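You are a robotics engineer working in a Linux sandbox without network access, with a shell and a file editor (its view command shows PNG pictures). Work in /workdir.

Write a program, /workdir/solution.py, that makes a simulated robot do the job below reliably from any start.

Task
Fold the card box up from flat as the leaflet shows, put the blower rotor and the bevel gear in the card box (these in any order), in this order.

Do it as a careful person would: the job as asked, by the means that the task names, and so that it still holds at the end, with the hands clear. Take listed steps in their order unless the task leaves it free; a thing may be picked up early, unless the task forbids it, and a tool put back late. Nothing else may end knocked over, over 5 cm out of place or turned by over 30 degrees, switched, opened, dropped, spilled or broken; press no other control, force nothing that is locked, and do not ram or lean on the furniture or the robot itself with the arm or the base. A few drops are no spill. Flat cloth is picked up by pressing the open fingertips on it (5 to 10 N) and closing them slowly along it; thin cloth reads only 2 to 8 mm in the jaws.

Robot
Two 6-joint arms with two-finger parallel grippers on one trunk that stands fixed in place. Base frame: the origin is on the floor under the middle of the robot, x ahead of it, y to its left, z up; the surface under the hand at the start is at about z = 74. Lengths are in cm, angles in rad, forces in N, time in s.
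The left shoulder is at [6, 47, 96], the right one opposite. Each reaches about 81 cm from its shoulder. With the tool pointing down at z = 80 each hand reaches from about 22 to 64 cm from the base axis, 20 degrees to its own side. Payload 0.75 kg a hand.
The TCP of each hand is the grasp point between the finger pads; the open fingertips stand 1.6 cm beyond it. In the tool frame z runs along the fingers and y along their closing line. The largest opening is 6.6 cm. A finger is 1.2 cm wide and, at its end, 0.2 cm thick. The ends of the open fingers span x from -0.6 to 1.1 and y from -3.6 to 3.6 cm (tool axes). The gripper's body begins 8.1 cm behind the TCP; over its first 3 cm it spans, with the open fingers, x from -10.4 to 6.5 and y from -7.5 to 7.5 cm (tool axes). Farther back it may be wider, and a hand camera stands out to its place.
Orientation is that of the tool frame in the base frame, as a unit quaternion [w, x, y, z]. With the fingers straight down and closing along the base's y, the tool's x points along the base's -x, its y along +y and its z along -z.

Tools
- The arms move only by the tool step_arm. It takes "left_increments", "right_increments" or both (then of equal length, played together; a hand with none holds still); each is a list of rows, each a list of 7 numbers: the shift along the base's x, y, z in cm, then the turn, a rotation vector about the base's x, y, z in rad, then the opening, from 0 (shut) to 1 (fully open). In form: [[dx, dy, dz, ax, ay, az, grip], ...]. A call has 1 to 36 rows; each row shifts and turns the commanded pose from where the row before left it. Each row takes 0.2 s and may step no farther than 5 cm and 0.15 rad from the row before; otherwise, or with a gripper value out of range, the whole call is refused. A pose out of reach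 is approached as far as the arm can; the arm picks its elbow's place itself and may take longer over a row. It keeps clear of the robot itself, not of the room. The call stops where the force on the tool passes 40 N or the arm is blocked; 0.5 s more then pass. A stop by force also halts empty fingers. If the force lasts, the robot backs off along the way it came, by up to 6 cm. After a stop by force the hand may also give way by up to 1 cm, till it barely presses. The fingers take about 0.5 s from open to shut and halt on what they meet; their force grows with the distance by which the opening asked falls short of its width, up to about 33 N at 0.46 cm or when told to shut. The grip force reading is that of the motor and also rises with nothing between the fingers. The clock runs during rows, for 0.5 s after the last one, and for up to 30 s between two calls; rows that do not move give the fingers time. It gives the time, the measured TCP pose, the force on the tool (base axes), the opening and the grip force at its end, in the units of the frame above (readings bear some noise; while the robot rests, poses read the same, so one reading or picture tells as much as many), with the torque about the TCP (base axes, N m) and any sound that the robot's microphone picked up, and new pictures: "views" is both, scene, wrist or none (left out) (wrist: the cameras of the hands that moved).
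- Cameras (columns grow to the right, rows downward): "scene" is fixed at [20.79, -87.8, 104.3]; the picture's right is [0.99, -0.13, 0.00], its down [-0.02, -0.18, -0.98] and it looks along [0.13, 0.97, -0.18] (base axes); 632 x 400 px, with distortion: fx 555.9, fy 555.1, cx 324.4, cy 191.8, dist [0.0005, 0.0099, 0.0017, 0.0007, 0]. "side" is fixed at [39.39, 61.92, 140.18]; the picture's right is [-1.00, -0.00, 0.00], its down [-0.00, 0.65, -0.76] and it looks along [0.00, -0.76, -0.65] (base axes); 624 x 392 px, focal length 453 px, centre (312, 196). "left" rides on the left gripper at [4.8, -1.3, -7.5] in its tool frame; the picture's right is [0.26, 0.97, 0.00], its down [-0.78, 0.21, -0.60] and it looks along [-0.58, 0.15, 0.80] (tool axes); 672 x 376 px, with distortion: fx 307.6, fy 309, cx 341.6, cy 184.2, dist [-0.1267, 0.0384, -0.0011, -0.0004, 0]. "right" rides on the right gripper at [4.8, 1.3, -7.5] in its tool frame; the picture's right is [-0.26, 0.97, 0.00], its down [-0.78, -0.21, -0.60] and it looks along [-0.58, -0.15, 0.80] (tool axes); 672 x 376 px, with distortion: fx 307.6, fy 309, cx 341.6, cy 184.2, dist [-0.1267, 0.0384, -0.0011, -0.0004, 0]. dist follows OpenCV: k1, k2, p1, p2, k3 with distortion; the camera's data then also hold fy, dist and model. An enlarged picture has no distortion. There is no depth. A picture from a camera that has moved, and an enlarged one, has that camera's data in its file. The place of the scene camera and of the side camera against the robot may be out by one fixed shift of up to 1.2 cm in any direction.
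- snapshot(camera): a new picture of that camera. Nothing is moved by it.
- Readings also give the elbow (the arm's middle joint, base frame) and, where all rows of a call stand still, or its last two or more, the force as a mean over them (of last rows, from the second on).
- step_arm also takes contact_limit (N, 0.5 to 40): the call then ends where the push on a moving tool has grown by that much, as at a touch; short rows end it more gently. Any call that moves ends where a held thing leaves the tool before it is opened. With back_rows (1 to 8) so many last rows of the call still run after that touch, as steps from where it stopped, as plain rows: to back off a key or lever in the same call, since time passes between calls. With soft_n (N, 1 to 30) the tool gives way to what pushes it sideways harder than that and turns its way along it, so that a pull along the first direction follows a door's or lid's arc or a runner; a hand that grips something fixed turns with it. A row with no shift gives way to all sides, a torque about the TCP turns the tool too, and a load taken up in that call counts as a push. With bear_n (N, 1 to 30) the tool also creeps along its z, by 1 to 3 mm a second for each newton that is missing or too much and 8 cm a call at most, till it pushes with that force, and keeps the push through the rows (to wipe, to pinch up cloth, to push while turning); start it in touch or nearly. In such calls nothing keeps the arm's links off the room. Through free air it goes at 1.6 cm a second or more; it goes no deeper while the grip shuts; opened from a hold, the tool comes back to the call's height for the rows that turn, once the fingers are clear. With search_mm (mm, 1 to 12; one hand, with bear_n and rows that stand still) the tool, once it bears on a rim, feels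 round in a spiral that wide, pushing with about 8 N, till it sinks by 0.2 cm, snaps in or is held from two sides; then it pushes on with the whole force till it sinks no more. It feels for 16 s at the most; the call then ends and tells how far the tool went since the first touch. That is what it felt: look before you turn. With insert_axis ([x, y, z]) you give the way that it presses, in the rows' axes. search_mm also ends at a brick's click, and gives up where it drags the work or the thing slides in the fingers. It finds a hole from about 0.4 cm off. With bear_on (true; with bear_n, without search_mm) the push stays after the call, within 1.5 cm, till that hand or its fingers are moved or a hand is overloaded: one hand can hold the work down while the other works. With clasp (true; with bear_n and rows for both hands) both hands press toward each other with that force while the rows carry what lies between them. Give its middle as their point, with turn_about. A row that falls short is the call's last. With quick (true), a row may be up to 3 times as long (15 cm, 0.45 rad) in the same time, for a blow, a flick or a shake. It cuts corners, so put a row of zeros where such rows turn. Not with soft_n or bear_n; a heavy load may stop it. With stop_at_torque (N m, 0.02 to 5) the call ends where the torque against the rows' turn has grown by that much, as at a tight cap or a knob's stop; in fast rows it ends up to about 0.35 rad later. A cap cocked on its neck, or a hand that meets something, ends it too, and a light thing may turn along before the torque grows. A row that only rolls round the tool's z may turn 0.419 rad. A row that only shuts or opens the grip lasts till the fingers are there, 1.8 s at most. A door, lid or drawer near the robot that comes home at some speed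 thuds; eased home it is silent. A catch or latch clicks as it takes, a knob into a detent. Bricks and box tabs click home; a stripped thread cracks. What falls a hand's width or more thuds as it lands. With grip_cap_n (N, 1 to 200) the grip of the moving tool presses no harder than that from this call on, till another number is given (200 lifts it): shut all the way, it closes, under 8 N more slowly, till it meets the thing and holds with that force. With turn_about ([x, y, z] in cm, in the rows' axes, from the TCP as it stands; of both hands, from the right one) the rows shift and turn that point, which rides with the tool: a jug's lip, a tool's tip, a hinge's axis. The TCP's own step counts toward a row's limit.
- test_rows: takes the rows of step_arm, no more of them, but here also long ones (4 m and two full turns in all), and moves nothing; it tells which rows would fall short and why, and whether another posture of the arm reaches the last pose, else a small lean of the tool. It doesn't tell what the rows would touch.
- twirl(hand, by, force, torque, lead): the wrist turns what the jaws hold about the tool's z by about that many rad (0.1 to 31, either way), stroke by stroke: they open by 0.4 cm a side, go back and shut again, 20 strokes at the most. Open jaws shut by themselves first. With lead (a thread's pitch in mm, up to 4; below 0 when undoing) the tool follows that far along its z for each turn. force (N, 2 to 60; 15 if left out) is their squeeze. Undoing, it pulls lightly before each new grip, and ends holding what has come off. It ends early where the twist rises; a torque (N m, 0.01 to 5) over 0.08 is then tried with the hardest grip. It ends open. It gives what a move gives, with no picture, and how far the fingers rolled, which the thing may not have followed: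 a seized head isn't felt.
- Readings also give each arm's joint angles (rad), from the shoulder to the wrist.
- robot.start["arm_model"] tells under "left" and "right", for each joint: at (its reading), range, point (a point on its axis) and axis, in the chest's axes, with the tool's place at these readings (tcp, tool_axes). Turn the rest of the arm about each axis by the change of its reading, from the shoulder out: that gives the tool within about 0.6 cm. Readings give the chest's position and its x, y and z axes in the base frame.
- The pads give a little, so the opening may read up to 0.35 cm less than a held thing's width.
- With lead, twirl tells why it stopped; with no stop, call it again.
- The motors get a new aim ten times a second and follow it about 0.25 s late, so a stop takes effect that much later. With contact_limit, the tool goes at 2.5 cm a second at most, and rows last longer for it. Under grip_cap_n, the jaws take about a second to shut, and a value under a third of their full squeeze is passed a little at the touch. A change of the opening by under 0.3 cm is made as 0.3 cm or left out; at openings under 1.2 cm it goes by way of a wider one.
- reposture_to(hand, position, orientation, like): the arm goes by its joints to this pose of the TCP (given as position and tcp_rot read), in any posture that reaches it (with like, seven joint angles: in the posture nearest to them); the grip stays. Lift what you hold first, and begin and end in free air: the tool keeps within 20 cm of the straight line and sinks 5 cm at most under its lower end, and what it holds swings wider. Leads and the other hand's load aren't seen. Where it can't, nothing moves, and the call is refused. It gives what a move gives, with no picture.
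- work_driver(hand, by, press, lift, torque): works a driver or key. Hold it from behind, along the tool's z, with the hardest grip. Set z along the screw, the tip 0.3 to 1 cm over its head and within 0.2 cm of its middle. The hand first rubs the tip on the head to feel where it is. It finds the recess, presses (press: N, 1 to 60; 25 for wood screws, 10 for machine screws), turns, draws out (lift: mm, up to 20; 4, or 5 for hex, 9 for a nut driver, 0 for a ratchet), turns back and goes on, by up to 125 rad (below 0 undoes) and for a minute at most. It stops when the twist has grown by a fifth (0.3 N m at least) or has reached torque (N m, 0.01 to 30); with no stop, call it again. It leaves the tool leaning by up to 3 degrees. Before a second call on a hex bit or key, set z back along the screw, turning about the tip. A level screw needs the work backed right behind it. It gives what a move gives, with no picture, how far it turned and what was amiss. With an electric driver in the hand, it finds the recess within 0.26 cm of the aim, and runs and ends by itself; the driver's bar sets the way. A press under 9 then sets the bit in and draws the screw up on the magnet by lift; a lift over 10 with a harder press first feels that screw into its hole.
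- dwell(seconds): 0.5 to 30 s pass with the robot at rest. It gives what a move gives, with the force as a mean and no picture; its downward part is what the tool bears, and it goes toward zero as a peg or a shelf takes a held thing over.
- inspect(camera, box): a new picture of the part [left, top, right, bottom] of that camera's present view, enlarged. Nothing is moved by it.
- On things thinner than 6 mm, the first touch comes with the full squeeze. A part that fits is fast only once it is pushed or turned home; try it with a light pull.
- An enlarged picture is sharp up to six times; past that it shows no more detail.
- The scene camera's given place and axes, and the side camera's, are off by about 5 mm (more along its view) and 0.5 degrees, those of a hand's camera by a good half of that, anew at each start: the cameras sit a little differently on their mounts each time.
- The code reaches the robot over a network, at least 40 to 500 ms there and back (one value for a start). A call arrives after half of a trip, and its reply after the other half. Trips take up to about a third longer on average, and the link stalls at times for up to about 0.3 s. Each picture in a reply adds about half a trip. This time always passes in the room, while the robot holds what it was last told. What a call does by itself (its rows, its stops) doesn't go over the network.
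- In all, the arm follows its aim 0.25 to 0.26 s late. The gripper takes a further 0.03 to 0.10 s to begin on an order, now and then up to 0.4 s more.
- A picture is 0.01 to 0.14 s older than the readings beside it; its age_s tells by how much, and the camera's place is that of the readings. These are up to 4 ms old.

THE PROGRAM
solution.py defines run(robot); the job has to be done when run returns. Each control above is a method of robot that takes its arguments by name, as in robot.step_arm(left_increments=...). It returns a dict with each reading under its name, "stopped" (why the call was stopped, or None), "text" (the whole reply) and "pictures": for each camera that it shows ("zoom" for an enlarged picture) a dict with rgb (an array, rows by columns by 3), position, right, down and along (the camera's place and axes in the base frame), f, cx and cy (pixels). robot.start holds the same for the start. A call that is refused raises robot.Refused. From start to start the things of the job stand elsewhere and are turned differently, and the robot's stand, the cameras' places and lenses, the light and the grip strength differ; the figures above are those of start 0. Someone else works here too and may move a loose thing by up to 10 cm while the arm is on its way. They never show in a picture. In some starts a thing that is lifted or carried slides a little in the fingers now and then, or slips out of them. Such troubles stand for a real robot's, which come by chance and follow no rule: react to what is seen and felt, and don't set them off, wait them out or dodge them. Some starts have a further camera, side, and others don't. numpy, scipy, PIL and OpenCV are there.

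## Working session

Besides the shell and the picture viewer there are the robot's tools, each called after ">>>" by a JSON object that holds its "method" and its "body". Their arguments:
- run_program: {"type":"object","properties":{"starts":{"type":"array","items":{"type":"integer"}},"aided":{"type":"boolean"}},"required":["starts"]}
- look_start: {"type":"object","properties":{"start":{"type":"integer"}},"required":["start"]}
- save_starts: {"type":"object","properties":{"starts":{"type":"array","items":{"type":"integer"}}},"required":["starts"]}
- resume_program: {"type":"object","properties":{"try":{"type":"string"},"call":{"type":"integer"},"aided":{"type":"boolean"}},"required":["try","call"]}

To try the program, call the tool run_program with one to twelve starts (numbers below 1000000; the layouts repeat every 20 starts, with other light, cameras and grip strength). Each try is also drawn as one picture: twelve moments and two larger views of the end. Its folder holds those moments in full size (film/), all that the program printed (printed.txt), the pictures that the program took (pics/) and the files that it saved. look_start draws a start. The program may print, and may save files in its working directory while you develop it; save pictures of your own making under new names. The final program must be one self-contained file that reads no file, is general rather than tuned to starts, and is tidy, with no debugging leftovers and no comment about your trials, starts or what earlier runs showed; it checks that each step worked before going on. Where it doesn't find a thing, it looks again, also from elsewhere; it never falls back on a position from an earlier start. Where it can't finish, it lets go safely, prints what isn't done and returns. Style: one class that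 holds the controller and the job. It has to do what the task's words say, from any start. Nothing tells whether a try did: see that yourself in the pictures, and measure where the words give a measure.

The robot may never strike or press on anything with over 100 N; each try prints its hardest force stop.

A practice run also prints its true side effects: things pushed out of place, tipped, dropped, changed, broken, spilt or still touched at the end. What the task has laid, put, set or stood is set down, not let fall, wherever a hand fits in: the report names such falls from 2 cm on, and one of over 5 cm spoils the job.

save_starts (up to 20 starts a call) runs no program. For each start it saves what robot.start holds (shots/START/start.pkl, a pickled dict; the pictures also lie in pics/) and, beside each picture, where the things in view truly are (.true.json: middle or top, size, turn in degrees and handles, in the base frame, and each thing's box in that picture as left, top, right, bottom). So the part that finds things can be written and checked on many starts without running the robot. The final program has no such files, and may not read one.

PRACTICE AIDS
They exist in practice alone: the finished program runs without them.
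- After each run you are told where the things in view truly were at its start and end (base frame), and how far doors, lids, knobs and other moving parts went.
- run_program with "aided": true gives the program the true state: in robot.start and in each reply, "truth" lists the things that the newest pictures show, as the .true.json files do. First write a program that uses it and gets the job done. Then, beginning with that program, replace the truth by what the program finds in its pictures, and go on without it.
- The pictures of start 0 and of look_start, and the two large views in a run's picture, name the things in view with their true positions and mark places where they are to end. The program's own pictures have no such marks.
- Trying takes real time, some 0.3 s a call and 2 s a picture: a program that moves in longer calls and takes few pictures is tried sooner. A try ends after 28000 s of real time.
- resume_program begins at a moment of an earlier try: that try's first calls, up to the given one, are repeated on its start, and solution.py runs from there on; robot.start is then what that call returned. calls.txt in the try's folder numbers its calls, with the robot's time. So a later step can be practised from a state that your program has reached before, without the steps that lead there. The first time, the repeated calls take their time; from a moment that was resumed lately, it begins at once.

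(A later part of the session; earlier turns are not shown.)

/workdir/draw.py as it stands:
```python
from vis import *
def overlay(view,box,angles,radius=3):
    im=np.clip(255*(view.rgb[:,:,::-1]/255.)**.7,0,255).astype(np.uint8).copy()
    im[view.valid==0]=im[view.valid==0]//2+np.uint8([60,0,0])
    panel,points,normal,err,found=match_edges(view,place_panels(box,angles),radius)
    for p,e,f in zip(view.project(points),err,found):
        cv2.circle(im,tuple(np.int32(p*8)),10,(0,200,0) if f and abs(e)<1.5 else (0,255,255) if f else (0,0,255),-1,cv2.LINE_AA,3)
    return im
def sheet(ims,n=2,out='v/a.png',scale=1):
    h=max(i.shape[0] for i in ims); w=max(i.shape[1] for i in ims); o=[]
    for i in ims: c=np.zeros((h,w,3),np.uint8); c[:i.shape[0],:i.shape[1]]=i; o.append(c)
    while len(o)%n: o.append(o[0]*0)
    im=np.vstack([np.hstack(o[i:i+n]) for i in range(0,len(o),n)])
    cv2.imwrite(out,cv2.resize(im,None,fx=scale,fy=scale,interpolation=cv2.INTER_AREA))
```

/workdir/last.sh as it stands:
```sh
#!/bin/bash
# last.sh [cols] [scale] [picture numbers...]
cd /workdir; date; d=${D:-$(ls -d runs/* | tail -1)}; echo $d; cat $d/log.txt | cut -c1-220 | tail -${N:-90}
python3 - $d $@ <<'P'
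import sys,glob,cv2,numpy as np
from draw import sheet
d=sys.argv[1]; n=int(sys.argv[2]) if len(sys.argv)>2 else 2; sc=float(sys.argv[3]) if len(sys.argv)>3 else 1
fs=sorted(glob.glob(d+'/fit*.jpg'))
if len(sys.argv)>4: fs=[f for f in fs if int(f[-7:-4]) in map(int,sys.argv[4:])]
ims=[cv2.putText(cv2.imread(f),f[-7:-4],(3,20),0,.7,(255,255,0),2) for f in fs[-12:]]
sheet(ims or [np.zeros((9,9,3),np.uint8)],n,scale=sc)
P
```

>>> {"method": "run_program", "body": {"starts": [6], "aided": true}}

```text
start 6: the program ran to its end; ended at 33 s after 32 calls; force stops 0; side effects: none; picture: runs/024_start6/film.png
truly, at the start (base frame, cm): card box middle [42.0, 9.5, 74.1], turned -93.0 degrees; blower rotor middle [34.2, -25.7, 75.7], turned -148.0 degrees; card box inside top [42.4, 9.5, 74.3], turned -93.0 degrees; bevel gear middle [38.4, -32.5, 75.6], turned -148.0 degrees; card box front wall middle [32.2, 10.1, 74.1], turned to 0.0 degrees (shut 90.0, open 0.0); card box right inner wall middle [40.8, -11.4, 74.1], turned to 0.0 degrees (shut 90.0, open 0.0); order tray middle [36.3, -29.1, 74.6], turned -148.0 degrees; card box right front ear middle [31.5, -3.4, 74.1], turned to 0.0 degrees (shut 90.0, open 0.0); card box right wall top middle [41.0, -7.9, 74.1], turned to 0.0 degrees (shut 90.0, open 0.0); card box right outer wall middle [41.2, -4.5, 74.1], turned to 0.0 degrees (shut 90.0, open 0.0); card box back wall middle [51.8, 9.0, 74.1], turned to 0.0 degrees (shut 90.0, open 0.0); card box left front ear middle [33.1, 23.5, 74.1], turned to 0.0 degrees (shut 90.0, open 0.0); card box left outer wall middle [42.8, 23.5, 74.1], turned to 0.0 degrees (shut 90.0, open 0.0); card box right back ear middle [50.9, -4.5, 74.1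], turned to 0.0 degrees (shut 90.0, open 0.0); card box left wall top middle [43.0, 27.0, 74.1], turned to 0.0 degrees (shut 90.0, open 0.0); card box left back ear middle [52.4, 22.4, 74.1], turned to 0.0 degrees (shut 90.0, open 0.0)
truly, at the end (base frame, cm): card box middle [42.0, 9.2, 74.1], turned -93.0 degrees; blower rotor middle [34.2, -25.7, 75.7], turned -148.0 degrees; card box inside top [42.4, 9.2, 74.3], turned -93.0 degrees; bevel gear middle [38.4, -32.5, 75.6], turned -148.0 degrees; card box front wall middle [32.2, 9.8, 74.2], turned to 0.0 degrees (shut 90.0, open 0.0); card box right front ear middle [31.6, -3.7, 74.2], turned to 0.1 degrees (shut 90.0, open 0.0); card box left front ear middle [33.2, 23.2, 74.2], turned to 0.1 degrees (shut 90.0, open 0.0); card box right outer wall middle [41.2, -4.8, 74.1], turned to -0.0 degrees (shut 90.0, open 0.0); card box left outer wall middle [42.8, 23.2, 74.2], turned to 0.0 degrees (shut 90.0, open 0.0); card box right wall top middle [41.0, -8.3, 74.1], turned to 0.0 degrees (shut 90.0, open 0.0); card box back wall middle [51.8, 8.6, 74.2], turned to 0.1 degrees (shut 90.0, open 0.0); card box left wall top middle [43.0, 26.7, 74.2], turned to 0.0 degrees (shut 90.0, open 0.0); card box right inner wall middle [40.8, -11.7, 74.2], turned to 0.0 degrees (shut 90.0, open 0.0); card box right back ear middle [50.9, -4.8, 74.2], turned to 0.1 degrees (shut 90.0, open 0.0); card box left inner wall middle [43.2, 30.1, 74.2], turned to 0.0 degrees (shut 90.0, open 0.0); card box left back ear middle [52.5, 22.1, 74.2], turned to 0.1 degrees (shut 90.0, open 0.0)
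truly, parts that move: card box front wall turns from 90 (shut) to 0 (open) degrees: 0 at the start, 0 to 9.5 on the way, 0 at the end; card box right inner wall turns from 90 (shut) to 0 (open) degrees: 0 at the start, 0 to 0 on the way, 0 at the end; card box right front ear turns from 90 (shut) to 0 (open) degrees: 0 at the start, 0 to 0.1 on the way, 0.1 at the end; card box right wall top turns from 90 (shut) to 0 (open) degrees: 0 at the start, 0 to 0 on the way, 0 at the end; card box right outer wall turns from 90 (shut) to 0 (open) degrees: 0 at the start, 0 to 0.1 on the way, -0 at the end; card box back wall turns from 90 (shut) to 0 (open) degrees: 0 at the start, 0 to 0.1 on the way, 0.1 at the end; card box left front ear turns from 90 (shut) to 0 (open) degrees: 0 at the start, 0 to 0.1 on the way, 0.1 at the end; card box left outer wall turns from 90 (shut) to 0 (open) degrees: 0 at the start, 0 to 0.1 on the way, 0 at the end
```

```bash
cd /workdir && ./last.sh 2 1 3 4 5 6 7 8
```

```text
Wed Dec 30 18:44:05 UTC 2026
runs/024_start6
 look1 l 0.99 106 box [41.97  9.48 -2.98] d [ 0.69  0.57 -0.03] w [ 3.2 -1.7 -1. ] 
 look2 l 0.94 65 box [42.    9.53 -2.94] d [ 0.63  0.44 -0.18] w [ 3.1 -1.2 -1.4] 
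above t8 l [-9.84 -1.9   0.59] lean -3.9 -0.2 F [ 1. -2. -1.] op 6.6/0 |  box[42.   9.5 -3. ] t0
down t12 l [-9.65 -2.12  0.27] lean -4.5 0.5 F [-8. 12. 30.] op 6.6/0 |  box[42.   9.5 -3. ] t0
  # ['10.36 times; it has an f, cx and cy of its own']
1 t13 l [-9.74 -2.11  0.26] lean -4.2 0.6 F [-9. 13. 32.] op 6.4/3 |  box[42.   9.5 -3. ] t0
2 t14 l [-9.89 -2.1   0.22] lean -3.8 0.5 F [-10.  14.  28.] op 6.1/3 |  box[42.   9.5 -3. ] t0
3 t16 l [-9.86 -2.22  0.21] lean -3.4 0.5 F [-11.  13.  27.] op 5.7/0 |  box[42.1  9.4 -3. ] t0
4 t17 l [-9.68 -2.49  0.23] lean -3.4 1.1 F [-9. 10. 25.] op 5.6/5 |  box[42.2  9.2 -3. ] t0
5 t18 l [-9.57 -2.64  0.28] lean -2.8 1.3 F [-8.  9. 24.] op 5.4/12 | F0 box[42.4  9.  -3. ] t0
sq t24 l [-9.55 -2.68  0.28] lean -2.7 1.4 F [-8.  8. 24.] op 5.4/12 | F0 box[42.4  9.  -3. ] t0
  # ['10.36 times; it has an f, cx and cy of its own']
2 t25 l [-9.53 -2.71  0.38] lean -1.3 1.8 F [-4.  6. 23.] op 5.4/12 | F2 box[42.4  9.  -3. ] t0
4 t26 l [-9.51 -2.73  0.51] lean 0.7 1.6 F [-5.  7. 21.] op 5.4/12 | F4 box[42.4  9.  -3. ] t0
  # ['10.36 times; it has an f, cx and cy of its own']
6 t27 l [-9.46 -2.73  0.63] lean 2.4 2.0 F [-4.  5. 21.] op 5.4/12 | F6 box[42.4  9.  -3. ] t0
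8 t28 l [-9.42 -2.75  0.75] lean 4.4 1.8 F [-3.  5. 21.] op 5.4/12 | F8 box[42.4  9.  -3. ] t0
  # ['10.36 times; it has an f, cx and cy of its own']
10 t29 l [-9.39 -2.76  0.85] lean 6.1 1.9 F [-2.  4. 20.] op 5.4/12 | F10 box[42.4  9.  -3. ] t0
13 t30 l [-9.22 -2.73  0.8 ] lean 9.3 2.3 F [ 1.  1. 16.] op 4.2/0 |  box[42.   9.1 -3. ] t0
  # ['10.36 times; it has an f, cx and cy of its own']
rel t32 l [-10.88  -1.66   4.9 ] lean 12.2 -1.2 F [ 0.  0. -3.] op 6.6/0 |  box[42.   9.2 -3. ] t0
```

View /workdir/v/a.png

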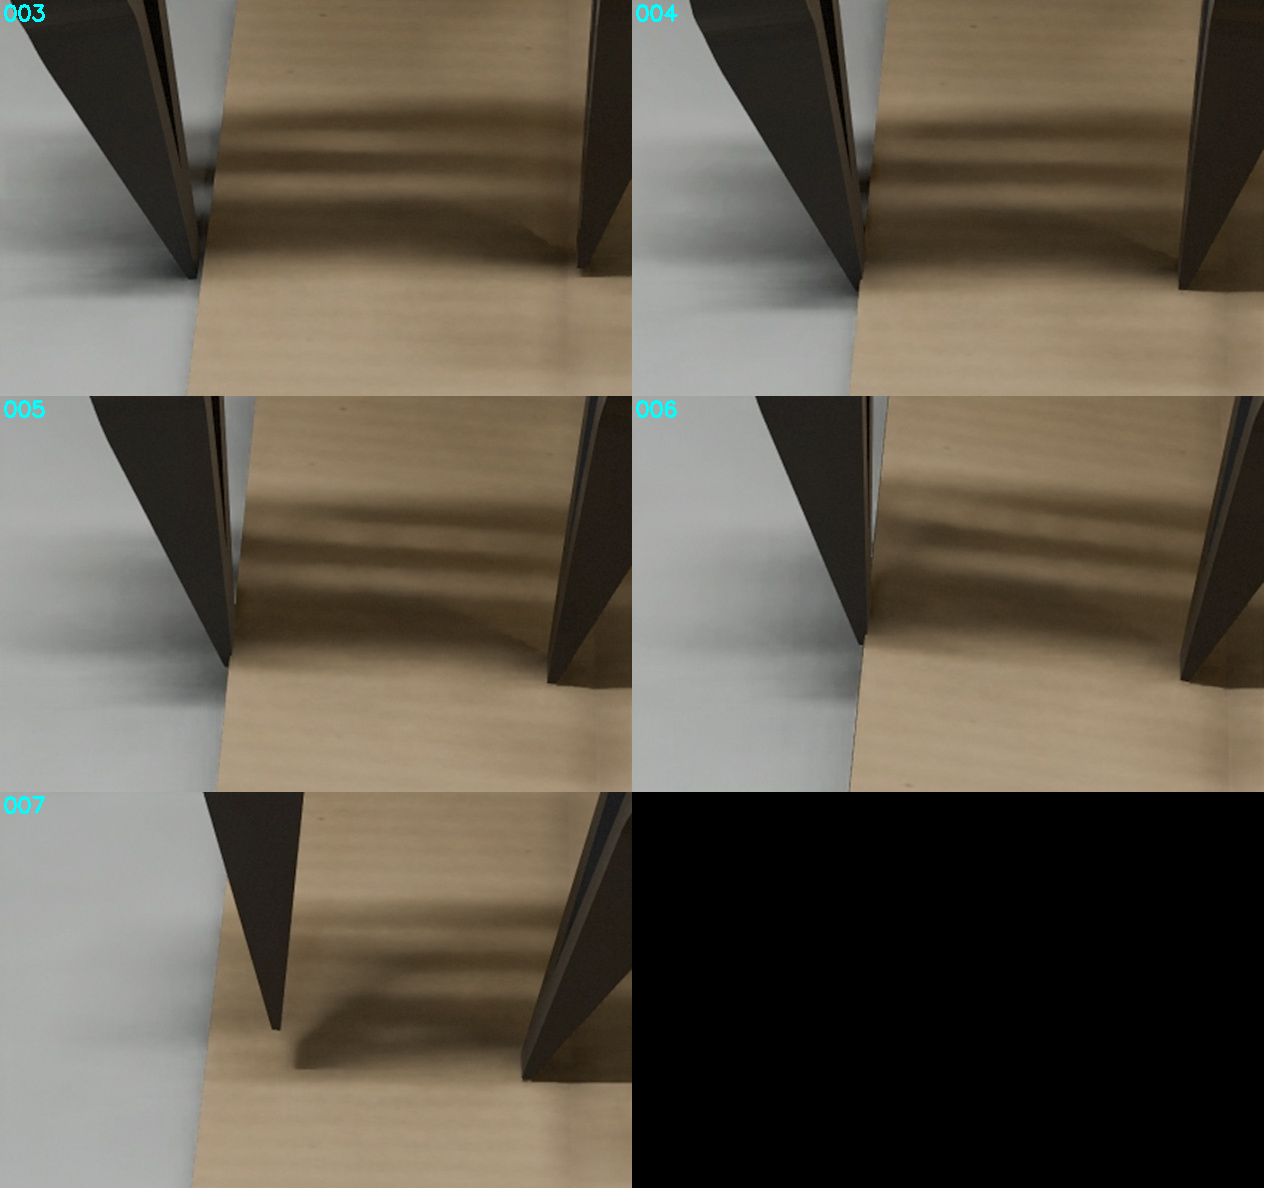

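```bash
cd /workdir; ls; cat vis.py
```

```text
__pycache__
cat.py
ctl.py
dbg.py
draw.py
e1.py
e2.py
e3.py
e4.py
e5.py
e6.py
e7.py
e8.py
fing.py
kin.py
last.sh
lay.py
lib.py
mk.sh
mont.py
pics
rect.py
runs
shots
solution.py
start0
t1.py
t2.py
v
vis.py
import itertools
import math

import cv2
import numpy as np
from scipy.ndimage import map_coordinates
from scipy.spatial.transform import Rotation

TABLE = 74.0
HALF_CARD = 0.15
TIP = np.array([0.37, 0.0, 1.6])
OPEN = 6.6
HANDS = ("left", "right")
EX, EY, EZ = np.eye(3)


def turn(axis, degrees):
    return Rotation.from_rotvec(np.multiply(axis, math.radians(degrees))).as_matrix()


def rotvec(matrix):
    return Rotation.from_matrix(matrix).as_rotvec()


def from_rotvec(vector):
    return Rotation.from_rotvec(vector).as_matrix()


def from_quaternion(q):
    return Rotation.from_quat([q[1], q[2], q[3], q[0]]).as_matrix()


def unit(v):
    v = np.asarray(v, float)
    return v / np.maximum(np.linalg.norm(v, axis=-1, keepdims=True), 1e-9)


# ---- The blank. Its frame: x across, y along, z up from the table. ----

def wall(side):
    return 1 + (side > 0)


def ear(side, end):
    return 3 + 2 * (side > 0) + (end > 0)


def outer(end):
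    return 7 + 3 * (end > 0)


def build_panels():
    """Each panel: parent, hinge point, hinge axis, convex outline, which edges are cut."""
    panels = [None] * 13

    def add(index, parent, pivot, axis, outline, cut, sx=1, sy=1):
        points = np.array([(x * sx, y * sy, HALF_CARD) for x, y in outline])
        panels[index] = (parent, np.array([*pivot, HALF_CARD]), np.array(axis, float), points, cut)

    add(0, -1, (0, 0), EZ, [(-6.65, -10.8), (6.65, -10.8), (6.65, 10.8), (-6.65, 10.8)], ())
    for s in (-1, 1):
        add(wall(s), 0, (6.65 * s, 0), -s * EY, [(6.65, -10.5), (12.9, -10.5), (12.9, 10.5), (6.65, 10.5)], (1,), s)
        for e in (-1, 1):
            outline = [(6.95, 10.5), (12.72, 10.5), (12.45, 14.2), (11.15, 16.63), (7.3, 16.63), (6.95, 16.3)]
            add(ear(s, e), wall(s), (0, 10.5 * e), e * EX, outline, (1, 2, 3, 4, 5), s, e)
        strips = ((10.8, 17.1, 6.73, 6.73), (17.1, 17.8, 6.33, 6.3), (17.8, 23.77, 6.3, 6.02))
        for k, (near, far, w0, w1) in enumerate(strips):
            add(outer(s) + k, outer(s) + k - 1 if k else 0, (0, near * s), s * EX,
                [(-w0, near), (w0, near), (w1, far), (-w1, far)], (1, 2, 3) if k == 2 else (1, 3), 1, s)
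    return panels


PANELS = build_panels()
SLOTS = [np.array([3.47 * s, 10.155 * e]) for s in (-1, 1) for e in (-1, 1)]
SLOT_HALF = np.array([1.39, 0.225])


def build_outline():
    """Bounding planes of every panel, and points spread along all their edges."""
    planes, rim = [], []
    for index, (_, _, _, points, cut) in enumerate(PANELS):
        rows = [(*EZ, 2 * HALF_CARD, 1), (*-EZ, 0, 1)]
        for k, (a, b) in enumerate(zip(points, np.roll(points, -1, 0))):
            along = unit(b - a)
            out = np.cross(along, EZ)
            out *= np.sign(out @ (a - points.mean(0)))
            rows.append((*out, out @ a + (0 if k in cut else 0.1), 2 if k in cut else 1))
            count = int(np.linalg.norm(b - a) / 0.55)
            for t in (np.arange(count) + 0.5) / max(count, 1):
                p = a + (b - a) * t
                if not (abs(p[1]) > 23.7 and 1.9 < abs(p[0]) < 5):
                    rim += [(index, *(p + face * HALF_CARD * EZ), *along) for face in (-1, 1)]
        planes.append(np.array(rows))
    for slot in SLOTS:
        for s in (-1, 1):
            rim += [(0, slot[0] + x, slot[1] + s * SLOT_HALF[1], 2 * HALF_CARD, *EX) for x in (-0.9, -0.3, 0.3, 0.9)]
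            rim.append((0, slot[0] + s * SLOT_HALF[0], slot[1], 2 * HALF_CARD, *EY))
    rim = np.array(rim)
    return planes, rim[:, 0].astype(int), rim[:, 1:4], rim[:, 4:]


PLANES, RIM_PANEL, RIM_POINT, RIM_ALONG = build_outline()
CARRIES = np.eye(13, dtype=bool)
for _child in range(1, 13):
    CARRIES[:, _child] |= CARRIES[:, PANELS[_child][0]]


def place_panels(box, angles):
    """Rotation and shift of each panel for a box pose (x, y, heading) and hinge angles, in degrees."""
    rotations, shifts = [turn(EZ, box[2])], [np.array([box[0], box[1], TABLE])]
    for (parent, pivot, axis, _, _), angle in zip(PANELS[1:], angles[1:]):
        r = turn(axis, angle)
        shifts.append(shifts[parent] + rotations[parent] @ (pivot - r @ pivot))
        rotations.append(rotations[parent] @ r)
    return np.array(rotations), np.array(shifts)


def cast(placed, eye, rays):
    """What each ray meets first (0 nothing, 1 a card face, 2 a cut edge), and how far along it."""
    label, depth = np.zeros(len(rays), int), np.full(len(rays), np.inf)
    for index, (r, t, planes) in enumerate(zip(*placed, PLANES)):
        start, way = (eye - t) @ r, rays @ r
        slope = way @ planes[:, :3].T
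        reach = (planes[:, 3] - planes[:, :3] @ start) / np.where(abs(slope) < 1e-9, 1e-9, slope)
        entries = np.where(slope < 0, reach, -np.inf)
        enter, leave = entries.max(1), np.where(slope >= 0, reach, np.inf).min(1)
        hit = (enter < leave) & (enter > 0) & (enter < depth)
        if index == 0:
            spot = (start + way * np.where(hit, enter, 0)[:, None])[:, :2]
            hit &= ~(abs(abs(spot) - SLOTS[-1]) < SLOT_HALF).all(1)
        label[hit], depth[hit] = planes[entries.argmax(1), 4][hit], enter[hit]
    return label, depth


# ---- Pictures ----

def finger_edges(opening):
    edges = []
    for s in (-1, 1):
        y = s * opening / 2
        edges += [((-0.12, y, 1.6), (0.86, y, 1.6)), ((-0.12, y, 1.6), (-1.27, y + 0.28 * s, -1.9)),
                  ((0.86, y + 0.08 * s, 1.6), (1.49, y + 1.31 * s, -1.4))]
    return np.array(edges)


def sample(image, points):
    return map_coordinates(image, [points[..., 1], points[..., 0]], order=1, mode="nearest")


class View:
    """An undistorted picture with its camera."""

    def __init__(self, picture):
        self.K = np.array([[picture["f"], 0, picture["cx"]],
                           [0, picture.get("fy", picture["f"]), picture["cy"]], [0, 0, 1.0]])
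        rgb = np.ascontiguousarray(picture["rgb"], np.uint8)
        if picture.get("dist") is not None:
            rgb = cv2.undistort(rgb, self.K, np.array(picture["dist"], float))
        self.rgb = cv2.GaussianBlur(rgb.astype(np.float32), (0, 0), 0.7)
        self.eye = np.array(picture["position"], float)
        u, _, vt = np.linalg.svd(np.c_[picture["right"], picture["down"], picture["along"]])
        self.axes = u @ vt
        self.pivot, self.hand = self.eye, None
        self.valid = np.zeros(rgb.shape[:2], np.uint8)
        self.valid[2:-2, 2:-2] = 1
        red, green, blue = self.rgb.transpose(2, 0, 1)
        self.warm = np.maximum(red - blue, 0)
        self.tint = (red - blue) / (red + blue + 12)
        self.light = self.rgb.mean(2)
        self.card = (self.tint > 0.19) & (red > 45) & (green > 0.62 * red) & (green < 0.95 * red)
        self.bare = (self.tint < 0.16) & (self.light > 50)

    def project(self, points):
        q = (points - self.eye) @ self.axes @ self.K.T
        return q[..., :2] / np.maximum(q[..., 2:], 1e-3)

    def rays(self, pixels):
        return np.concatenate([pixels, np.ones_like(pixels[..., :1])], -1) @ (self.axes @ np.linalg.inv(self.K)).T

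    def usable(self, pixels):
        u, v = np.round(np.clip(pixels, -1, 1e4)).astype(int).T
        height, width = self.valid.shape
        return self.valid[np.clip(v, 0, height - 1), np.clip(u, 0, width - 1)].T > 0

    def shift(self, offset, rotation):
        r = from_rotvec(rotation)
        self.eye, self.axes = self.pivot + offset + r @ (self.eye - self.pivot), r @ self.axes
        self.pivot = self.pivot + offset

    def mount(self, hand, position, rotation, eye, axes, opening):
        """Put the camera on a hand at this pose, and blank out that hand's fingers."""
        self.eye, self.axes = eye, axes
        for s in (-1, 1):
            corners = [(x, s * (opening / 2 + y), z) for x, y, z in
                       ((-0.2, 0, 1.65), (0.95, 0, 1.65), (0.95, 0.2, 1.65), (-2.2, 0.2, -4.5), (2.25, 0.2, -4.5),
                        (2.25, 2.75, -4.5), (1.6, 1.5, -1.4), (0, 4.5, -4.5), (-2.4, 0.2, -7), (1.5, 0.2, -7), (1, 5, -7))]
            hull = cv2.convexHull(np.int32(np.clip(self.project(np.array(corners)), -5000, 5000)))
            cv2.fillConvexPoly(self.valid, hull, 0)
            cv2.polylines(self.valid, [hull], True, 0, 5)
        self.hand, self.pivot = hand, position + rotation @ TIP
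        self.eye, self.axes = position + rotation @ eye, rotation @ axes


def find_mount(view, eye, axes, opening):
    """The hand camera's true place in the tool frame, from where the fingertips show."""
    light = cv2.GaussianBlur(np.minimum(view.rgb.max(2), 110), (0, 0), 0.7)
    grid = np.array(list(itertools.product(range(-6, 7), repeat=3)))
    for step in (0.12, 0.025):
        eyes = eye + grid * step
        q = (finger_edges(opening) - eyes[:, None, None]) @ axes @ view.K.T
        q = q[..., :2] / q[..., 2:]
        a, b = q[:, :, 0], q[:, :, 1]
        normal = unit((b - a)[..., ::-1] * [1, -1])
        middle = q.reshape(len(eyes), 2, 6, 2).mean(2).repeat(3, 1)
        normal = 1.2 * (normal * np.sign((((a + b) / 2 - middle) * normal).sum(-1, keepdims=True)))[:, :, None]
        points = a[:, :, None] + (b - a)[:, :, None] * np.linspace(0.1, 0.9, 8)[:, None]
        eye = eyes[(sample(light, points + normal) - sample(light, points - normal)).mean((1, 2)).argmax()]
    return eye


def match_edges(view, placed, radius):
    """Pair the model's visible card borders with borders in the picture, up to `radius` pixels away."""
    r, t = placed[0][RIM_PANEL], placed[1][RIM_PANEL]
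    points = np.einsum("nij,nj->ni", r, RIM_POINT) + t
    pixels = view.project(points)
    along = unit(view.project(points + 0.05 * np.einsum("nij,nj->ni", r, RIM_ALONG)) - pixels)
    keep = np.flatnonzero(view.usable(pixels) & ((points - view.eye) @ view.axes[:, 2] > 3))
    points, pixels, along = points[keep], pixels[keep], along[keep]
    normal = along[:, ::-1] * [1, -1]
    seen = cast(placed, view.eye, points - view.eye)[1] > 1 - 0.25 / np.linalg.norm(points - view.eye, axis=1)
    sides = np.array([cast(placed, view.eye, view.rays(pixels + d * normal))[0] == 1 for d in (-2, -0.4, 0.4, 1.1, 2, -1.1)])
    ahead, behind = sides[[2, 3, 4]], sides[[1, 5, 0]]
    forward, backward = behind.all(0) & ~ahead[:2].any(0), ahead.all(0) & ~behind[:2].any(0)
    normal[backward] *= -1
    chosen = seen & (forward | backward)
    keep, points, pixels, along, normal = keep[chosen], points[chosen], pixels[chosen], along[chosen], normal[chosen]
    steps = np.arange(-radius - 3, radius + 3.1, 0.5)
    line = pixels[:, None] + normal[:, None] * steps[:, None]
    warm, tint = (sum(sample(image, line + k * along[:, None]) for k in (-2, 0, 2)) / 3 for image in (view.warm, view.tint))
    inside, beyond = (warm[:, 2:-10] + warm[:, 4:-8]) / 2, (warm[:, 8:-4] + warm[:, 9:-3]) / 2
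    usable = view.usable(line)
    strength = (inside - beyond) / (inside + beyond + 15) * (tint[:, 2:-10] > 0.18) * usable[:, :-12] * usable[:, 12:]
    steps = steps[6:-6]
    slope = (warm[:, 5:-7] - warm[:, 7:-5]) / (inside + beyond + 15)
    score = np.where(strength > 0.12, np.minimum(strength, 0.3) + slope, 0) * np.exp(-0.5 * (steps / radius) ** 2)
    best = score.argmax(1) if len(score) else np.zeros(0, int)
    found = score[np.arange(len(best)), best] > 0
    return RIM_PANEL[keep], points, normal, steps[best], found


def fit_box(views, box, angles, box_sd, angle_sd, view_sd, radii=(16, 10, 6, 4, 3)):
    """Refine box pose, hinge angles and camera poses from the card's borders. The views are shifted in place.

    Returns the pose, the angles, the angles' uncertainty, the share of borders that fit and their number.
    """
    box, angles = np.array(box, float), np.array(angles, float)
    sd = np.concatenate([box_sd, angle_sd[1:]] + [np.repeat(s, 3) for s in view_sd]).astype(float)
    moved = np.zeros(len(sd))
    for radius in radii:
        placed = place_panels(box, angles)
        jacobians, errors, expected = [], [], 0
        for k, view in enumerate(views):
            panel, points, normal, error, found = match_edges(view, placed, radius)
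            expected += len(found)
            panel, points, normal, error = panel[found], points[found], normal[found], error[found]
            pixels = view.project(points)
            pull = np.stack([((view.project(points + 0.01 * e) - pixels) * normal).sum(1) / 0.01 for e in np.eye(3)], 1)
            jacobian = np.zeros((len(points), len(sd)))
            jacobian[:, :2] = pull[:, :2]
            for j, (_, pivot, axis, _, _) in enumerate(PANELS):
                lever = points - (placed[0][j] @ pivot + placed[1][j])
                jacobian[:, 2 + j] = np.cross(lever, pull) @ (placed[0][j] @ axis) * CARRIES[j, panel] * math.radians(1)
            jacobian[:, 15 + 6 * k:21 + 6 * k] = -np.c_[pull, np.cross(points - view.pivot, pull) * math.radians(1)]
            jacobians.append(jacobian * sd)
            errors.append(error)
        jacobian, error = np.vstack(jacobians), np.concatenate(errors)
        step = np.zeros(len(sd))
        for scale in (radius, radius / 2, radius / 3.5, radius / 3.5):
            weight = 1 / (1 + ((error - jacobian @ step) / scale) ** 2) ** 2 / (3 + radius / 2)
            normal_matrix = jacobian.T @ (jacobian * weight[:, None]) + np.eye(len(sd))
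            step = np.linalg.solve(normal_matrix, jacobian.T @ (weight * error) - moved)
        moved += step
        change = step * sd
        box += change[:3]
        angles[1:] += change[3:15]
        for k, view in enumerate(views):
            view.shift(change[15 + 6 * k:18 + 6 * k], np.radians(change[18 + 6 * k:21 + 6 * k]))
    good = int((abs(error - jacobian @ step) < 1.5).sum())
    spread = np.sqrt(np.diag(np.linalg.inv(normal_matrix))) * sd
    return box, angles, spread[2:15], good / max(expected, 1), good
```

```bash
cd /workdir; cat ctl.py dbg.py mk.sh last.sh e8.py
```

```text
DOWN = np.diag([-1.0, 1.0, -1.0])


class Trouble(Exception):
    """A step did not work."""


class Control:
    def __init__(self, robot):
        self.robot = robot
        self.reading = robot.start
        self.aim, self.grip, self.offset, self.twist, self.camera, self.doubt = {}, {}, {}, {}, {}, {}
        self.box, self.angles = np.zeros(3), np.zeros(13)
        for hand, side in zip(HANDS, (-1, 1)):
            self.aim[hand] = self.read(hand)
            self.grip[hand] = 1.0
            self.offset[hand], self.twist[hand], self.doubt[hand] = np.zeros(3), np.eye(3), (0.5, 4.0)
            view = View(robot.start["pictures"][hand])
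            axes = self.read(hand)[1].T @ view.axes
            self.camera[hand] = find_mount(view, np.array([4.8, 1.3 * side, -7.5]), axes, self.opening(hand)), axes

    def note(self, *words):
        pass

    # ---- Where things are ----

    def read(self, hand):
        return np.array(self.reading[hand + "_position"], float), from_quaternion(self.reading[hand + "_tcp_rot"])

    def corrected(self, hand, pose):
        return pose[0] + pose[1] @ TIP + self.offset[hand], self.twist[hand] @ pose[1]

    def pose(self, hand):
        """The point between the fingertips and the tool's axes, as they truly are."""
        return self.corrected(hand, self.read(hand))

    def target(self, hand):
        """The same for the pose that the hand was last sent to."""
        return self.corrected(hand, self.aim[hand])

    def opening(self, hand):
        return float(self.reading[hand + "_opening"])

    def force(self, hand):
        return np.array(self.reading[hand + "_ft_force"], float)

    def frame(self):
        return turn(EZ, self.box[2])

    def world(self, point):
        return self.frame() @ np.asarray(point, float) + [self.box[0], self.box[1], TABLE]

    def local(self, point):
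        return self.frame().T @ (point - [self.box[0], self.box[1], TABLE])

    # ---- Moving ----

    def move(self, speed=3.0, spin=0.12, **ways):
        """Send hands through lists of (fingertip point, tool axes, grip); None keeps what was."""
        options = {k: ways.pop(k) for k in list(ways) if k not in HANDS}
        rows = {hand: [] for hand in ways}
        for leg in range(max(map(len, ways.values()))):
            legs = {}
            for hand, way in ways.items():
                point, axes, grip = way[min(leg, len(way) - 1)]
                start, start_axes = self.target(hand)
                shift = np.zeros(3) if point is None else point - start
                swing = np.zeros(3) if axes is None else rotvec(axes @ start_axes.T)
                self.grip[hand] = self.grip[hand] if grip is None else float(np.clip(grip, 0, 1))
                legs[hand] = start - self.offset[hand], shift, self.aim[hand][1], self.twist[hand].T @ swing
            count = max(max(math.ceil(np.linalg.norm(shift) / speed), math.ceil(np.linalg.norm(swing) / spin), 1)
                        for _, shift, _, swing in legs.values())
            for k in range(1, count + 1):
                for hand, (start, shift, axes, swing) in legs.items():
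                    axes = from_rotvec(swing * k / count) @ axes
                    position = start + shift * k / count - axes @ TIP
                    rows[hand].append([*map(float, position - self.aim[hand][0]), *map(float, swing / count), self.grip[hand]])
                    self.aim[hand] = position, axes
        for first in range(0, max(map(len, rows.values())), 36):
            self.reading = self.robot.step_arm(**{hand + "_increments": r[first:first + 36] for hand, r in rows.items()}, **options)
            self.heard(self.reading)
            if self.reading["stopped"] or "out of reach" in self.reading["text"] or "bear_n" in options:
                for hand in rows:
                    self.aim[hand] = self.read(hand)
                return not self.reading["stopped"] and "out of reach" not in self.reading["text"]
        return True

    def heard(self, reply):
        pass

    def go(self, hand, point=None, axes=None, grip=None, **options):
        return self.move(**{hand: [(point, axes, grip)]}, **options)

    def nudge(self, hand, shift, **options):
        return self.go(hand, self.target(hand)[0] + shift, **options)

    def settle(self, hand, point, axes=None, tolerance=0.15, tries=3, weights=(1, 1, 1)):
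        """Work the joints' friction and sag out of the hand's place."""
        for _ in range(tries):
            now, now_axes = self.pose(hand)
            miss = (point - now) * weights
            swing = np.zeros(3) if axes is None else rotvec(axes @ now_axes.T)
            if np.linalg.norm(miss) < tolerance and np.linalg.norm(swing) < 0.012:
                return
            aim, aim_axes = self.target(hand)
            self.go(hand, aim + miss, from_rotvec(swing) @ aim_axes)

    def press(self, hand, newtons, most=5.0):
        """Go down until the hand bears on something with about this force."""
        gone = 0.0
        while self.force(hand)[2] < newtons and gone < most:
            step = float(np.clip((newtons - max(self.force(hand)[2], 0)) / 25, 0.15, 0.7))
            self.nudge(hand, -step * EZ)
            gone += step

    # ---- Looking ----

    def hand_view(self, hand, picture=None):
        view = View(picture or self.robot.snapshot(camera=hand)["pictures"][hand])
        point, axes = self.pose(hand)
        view.mount(hand, point - axes @ TIP, axes, *self.camera[hand], self.opening(hand))
        return view

    def look(self, hand, box_sd=(0.5, 0.5, 2), loose=None):
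        """Update the box's pose, the loose hinges' angles and the hand's own error from its camera."""
        view = self.hand_view(hand)
        point, axes = view.pivot.copy(), view.axes.copy()
        angle_sd = np.zeros(13)
        for hinge, sd in (loose or {}).items():
            angle_sd[hinge] = sd
        self.before_fit(view, box_sd, angle_sd)
        self.box, self.angles, spread, share, count = fit_box(
            [view], self.box, self.angles, box_sd, angle_sd, [self.doubt[hand]], (40, 30, 20, 14, 10, 6, 4, 3))
        self.offset[hand] = self.offset[hand] + view.pivot - point
        self.twist[hand] = view.axes @ axes.T @ self.twist[hand]
        self.doubt[hand] = (0.3, 1.0)
        self.after_fit(view, share, count)
        return share, count


import pickle, traceback
np.set_printoptions(precision=2,suppress=True,linewidth=200)
_log=open('log.txt','w')
def log(*a):
    _log.write(' '.join(('%.2f'%b if isinstance(b,float) else str(b)) for b in a)+'\n'); _log.flush()
NAMES=['card box','front wall','back wall','right front ear','left front ear','right back ear','left back ear','right outer wall','right wall top','right inner wall','left outer wall','left wall top','left inner wall']
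SHORT='b F B rf lf rb lb Ro Rt Ri Lo Lt Li'.split()
def overlay(view,box,angles,radius=3):
    im=np.clip(255*(view.rgb[:,:,::-1]/255.)**.7,0,255).astype(np.uint8).copy()
    panel,points,normal,err,found=match_edges(view,place_panels(box,angles),radius)
    for p,e,f in zip(view.project(points),err,found):
        cv2.circle(im,tuple(np.int32(p*8)),8,(0,200,0) if f and abs(e)<1.5 else (0,255,255) if f else (0,0,255),-1,cv2.LINE_AA,3)
    return im
class Dbg(Control):
    def __init__(s,robot):
        s.T={}; s.n=0; s.heard(robot.start); Control.__init__(s,robot)
    def heard(s,r):
        for t in r.get('truth') or []: s.T[t['name'].replace('card box ','')]=t
        odd=[l for l in r['text'].split('\n') if l and not l.startswith(('time_s','left_','right_','chest','left joints','right joints'))]
        if odd and r is not getattr(getattr(s,'robot',None),'start',r): log('  #',odd)
    def note(s,*w): log(*w)
    def tbox(s): b=s.T['card box']; return np.array([*b['centre'][:2],b['yaw']+90])
    def tang(s): return np.array([0]+[s.T[n]['now'] if n in s.T else np.nan for n in NAMES[1:]])
    def cheat(s,box=True):
        if box: s.box=s.tbox()
        a=s.tang(); s.angles=np.where(np.isnan(a),s.angles,a)
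    def ang(s):
        if not s.T: return ''
        return ' '.join(f'{n}{a:.0f}' for n,a in zip(SHORT,s.tang()) if abs(a)>=.5)+f" box{s.tbox()} t{s.T['card box']['tilt']}"
    def show(s,h,tag=''):
        p,R=s.pose(h); z=s.frame().T@R[:,2]
        log(tag,f"t{s.reading['time_s']:.0f}",h[0],s.local(p),'lean %.1f %.1f'%tuple(np.degrees(np.arctan2(-z[:2],-z[2]))),'F',(s.frame().T@s.force(h)).round(),'op %.1f/%.0f'%(s.opening(h),s.reading[h+'_grasp_force']),'|',s.ang())
    def before_fit(s,view,box_sd,angle_sd):
        s.n+=1
        pickle.dump(dict(K=view.K,eye=view.eye,axes=view.axes,pivot=view.pivot,hand=view.hand,rgb=view.rgb.astype(np.uint8),valid=view.valid,box=s.box,angles=s.angles,box_sd=box_sd,angle_sd=angle_sd,truth=(s.tbox(),s.tang()) if s.T else None),open(f'look{s.n:03d}.pkl','wb'))
    def after_fit(s,view,share,count):
        h=view.hand
        log(f' look{s.n}',h[0],'%.2f'%share,count,'box',s.box,'d',s.offset[h],'w',np.degrees(rotvec(s.twist[h])).round(1),' '.join(f'{n}{a:.0f}' for n,a in zip(SHORT,s.angles) if abs(a)>=.5))
        cv2.imwrite(f'fit{s.n:03d}.jpg',overlay(view,s.box,s.angles))
    def zoom(s,cam,p,r=12):
        c=s.robot.start['pictures'].get(cam) or CAMS[cam]
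        d=np.array(p)-c['position']; z=d@c['along']; u=c['cx']+c['f']*(d@c['right'])/z; v=c['cy']+c['f']*(d@c['down'])/z
        H,W=c['rgb'].shape[:2]; h=min(c['f']*r/z,H/2-1); w=h*W/H; u=np.clip(u,w,W-w); v=np.clip(v,h,H-h)
        q=s.robot.inspect(camera=cam,box=[int(u-w),int(v-h),int(u+w),int(v+h)]); s.heard(q); s.n+=1
        cv2.imwrite(f'fit{s.n:03d}.jpg',np.clip(255*(q['pictures']['zoom']['rgb'][:,:,::-1]/255.)**.7,0,255).astype(np.uint8))
def run(robot):
    try: run_(robot)
    except Exception: log(traceback.format_exc()[-700:])
#!/bin/bash
cd /workdir; cat vis.py ctl.py dbg.py $@ > solution.py; python3 -m py_compile solution.py; date
#!/bin/bash
# last.sh [cols] [scale] [picture numbers...]
cd /workdir; date; d=${D:-$(ls -d runs/* | tail -1)}; echo $d; cat $d/log.txt | cut -c1-220 | tail -${N:-90}
python3 - $d $@ <<'P'
import sys,glob,cv2,numpy as np
from draw import sheet
d=sys.argv[1]; n=int(sys.argv[2]) if len(sys.argv)>2 else 2; sc=float(sys.argv[3]) if len(sys.argv)>3 else 1
fs=sorted(glob.glob(d+'/fit*.jpg'))
if len(sys.argv)>4: fs=[f for f in fs if int(f[-7:-4]) in map(int,sys.argv[4:])]
ims=[cv2.putText(cv2.imread(f),f[-7:-4],(3,20),0,.7,(255,255,0),2) for f in fs[-12:]]
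sheet(ims or [np.zeros((9,9,3),np.uint8)],n,scale=sc)
P
def p1(x,h,hinge,out,length,yaw,idx,cap=10,N=20,top=45):
    W=x.world; out=np.array(out,float); hinge=np.array([*hinge,0.]); axl=np.cross(out,EZ)
    def R(t): return x.frame()@turn(axl,t)@turn(EZ,yaw)@DOWN
    P=lambda z: W(hinge+out*(length+.3-3.3)+z*EZ)
    x.go(h,P(7),R(-4),1); x.look(h,(.1,.1,.2))
    x.go(h,P(1.5),R(-4)); x.settle(h,P(1.0),R(-4)); x.look(h,(.2,.2,.5)); x.settle(h,P(.8),R(-4)); x.show(h,'above')
    x.press(h,N); x.show(h,'down')
    op=6.6; c,A=x.target(h); ax=x.frame()@axl; o=x.frame()@out
    Z=lambda: x.zoom('scene',W(hinge+out*(length-2)+.5*EZ),3.5)
    Z()
    for t in range(1,8):
        op-=.31; c=c+o*.05; A=turn(ax,.5)@A
        x.go(h,c,A,op/6.6,grip_cap_n=cap); x.show(h,t)
        if x.reading[h+'_grasp_force']>cap*.5 and x.opening(h)>op+.08: break
    x.go(h,grip=(x.opening(h)-1.2)/6.6); x.show(h,'sq'); Z()
    H=W(hinge+.15*EZ); c,A=x.target(h)
    for t in (2,4,6,8,10,13,17,25,35,45):
        x.go(h,H+turn(ax,t)@(c-H),turn(ax,t)@A); x.show(h,t)
        if t in(4,8,13): Z()
        if t>=6 and x.tang()[idx]<2: break
    x.go(h,grip=1); x.nudge(h,7*EZ); x.show(h,'rel'); x.cheat()
def run_(robot):
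    x=Dbg(robot); x.cheat()
    p1(x,'left',(-6.65,-2),(-1,0,0),6.25,90,1,cap=14,N=30)
```

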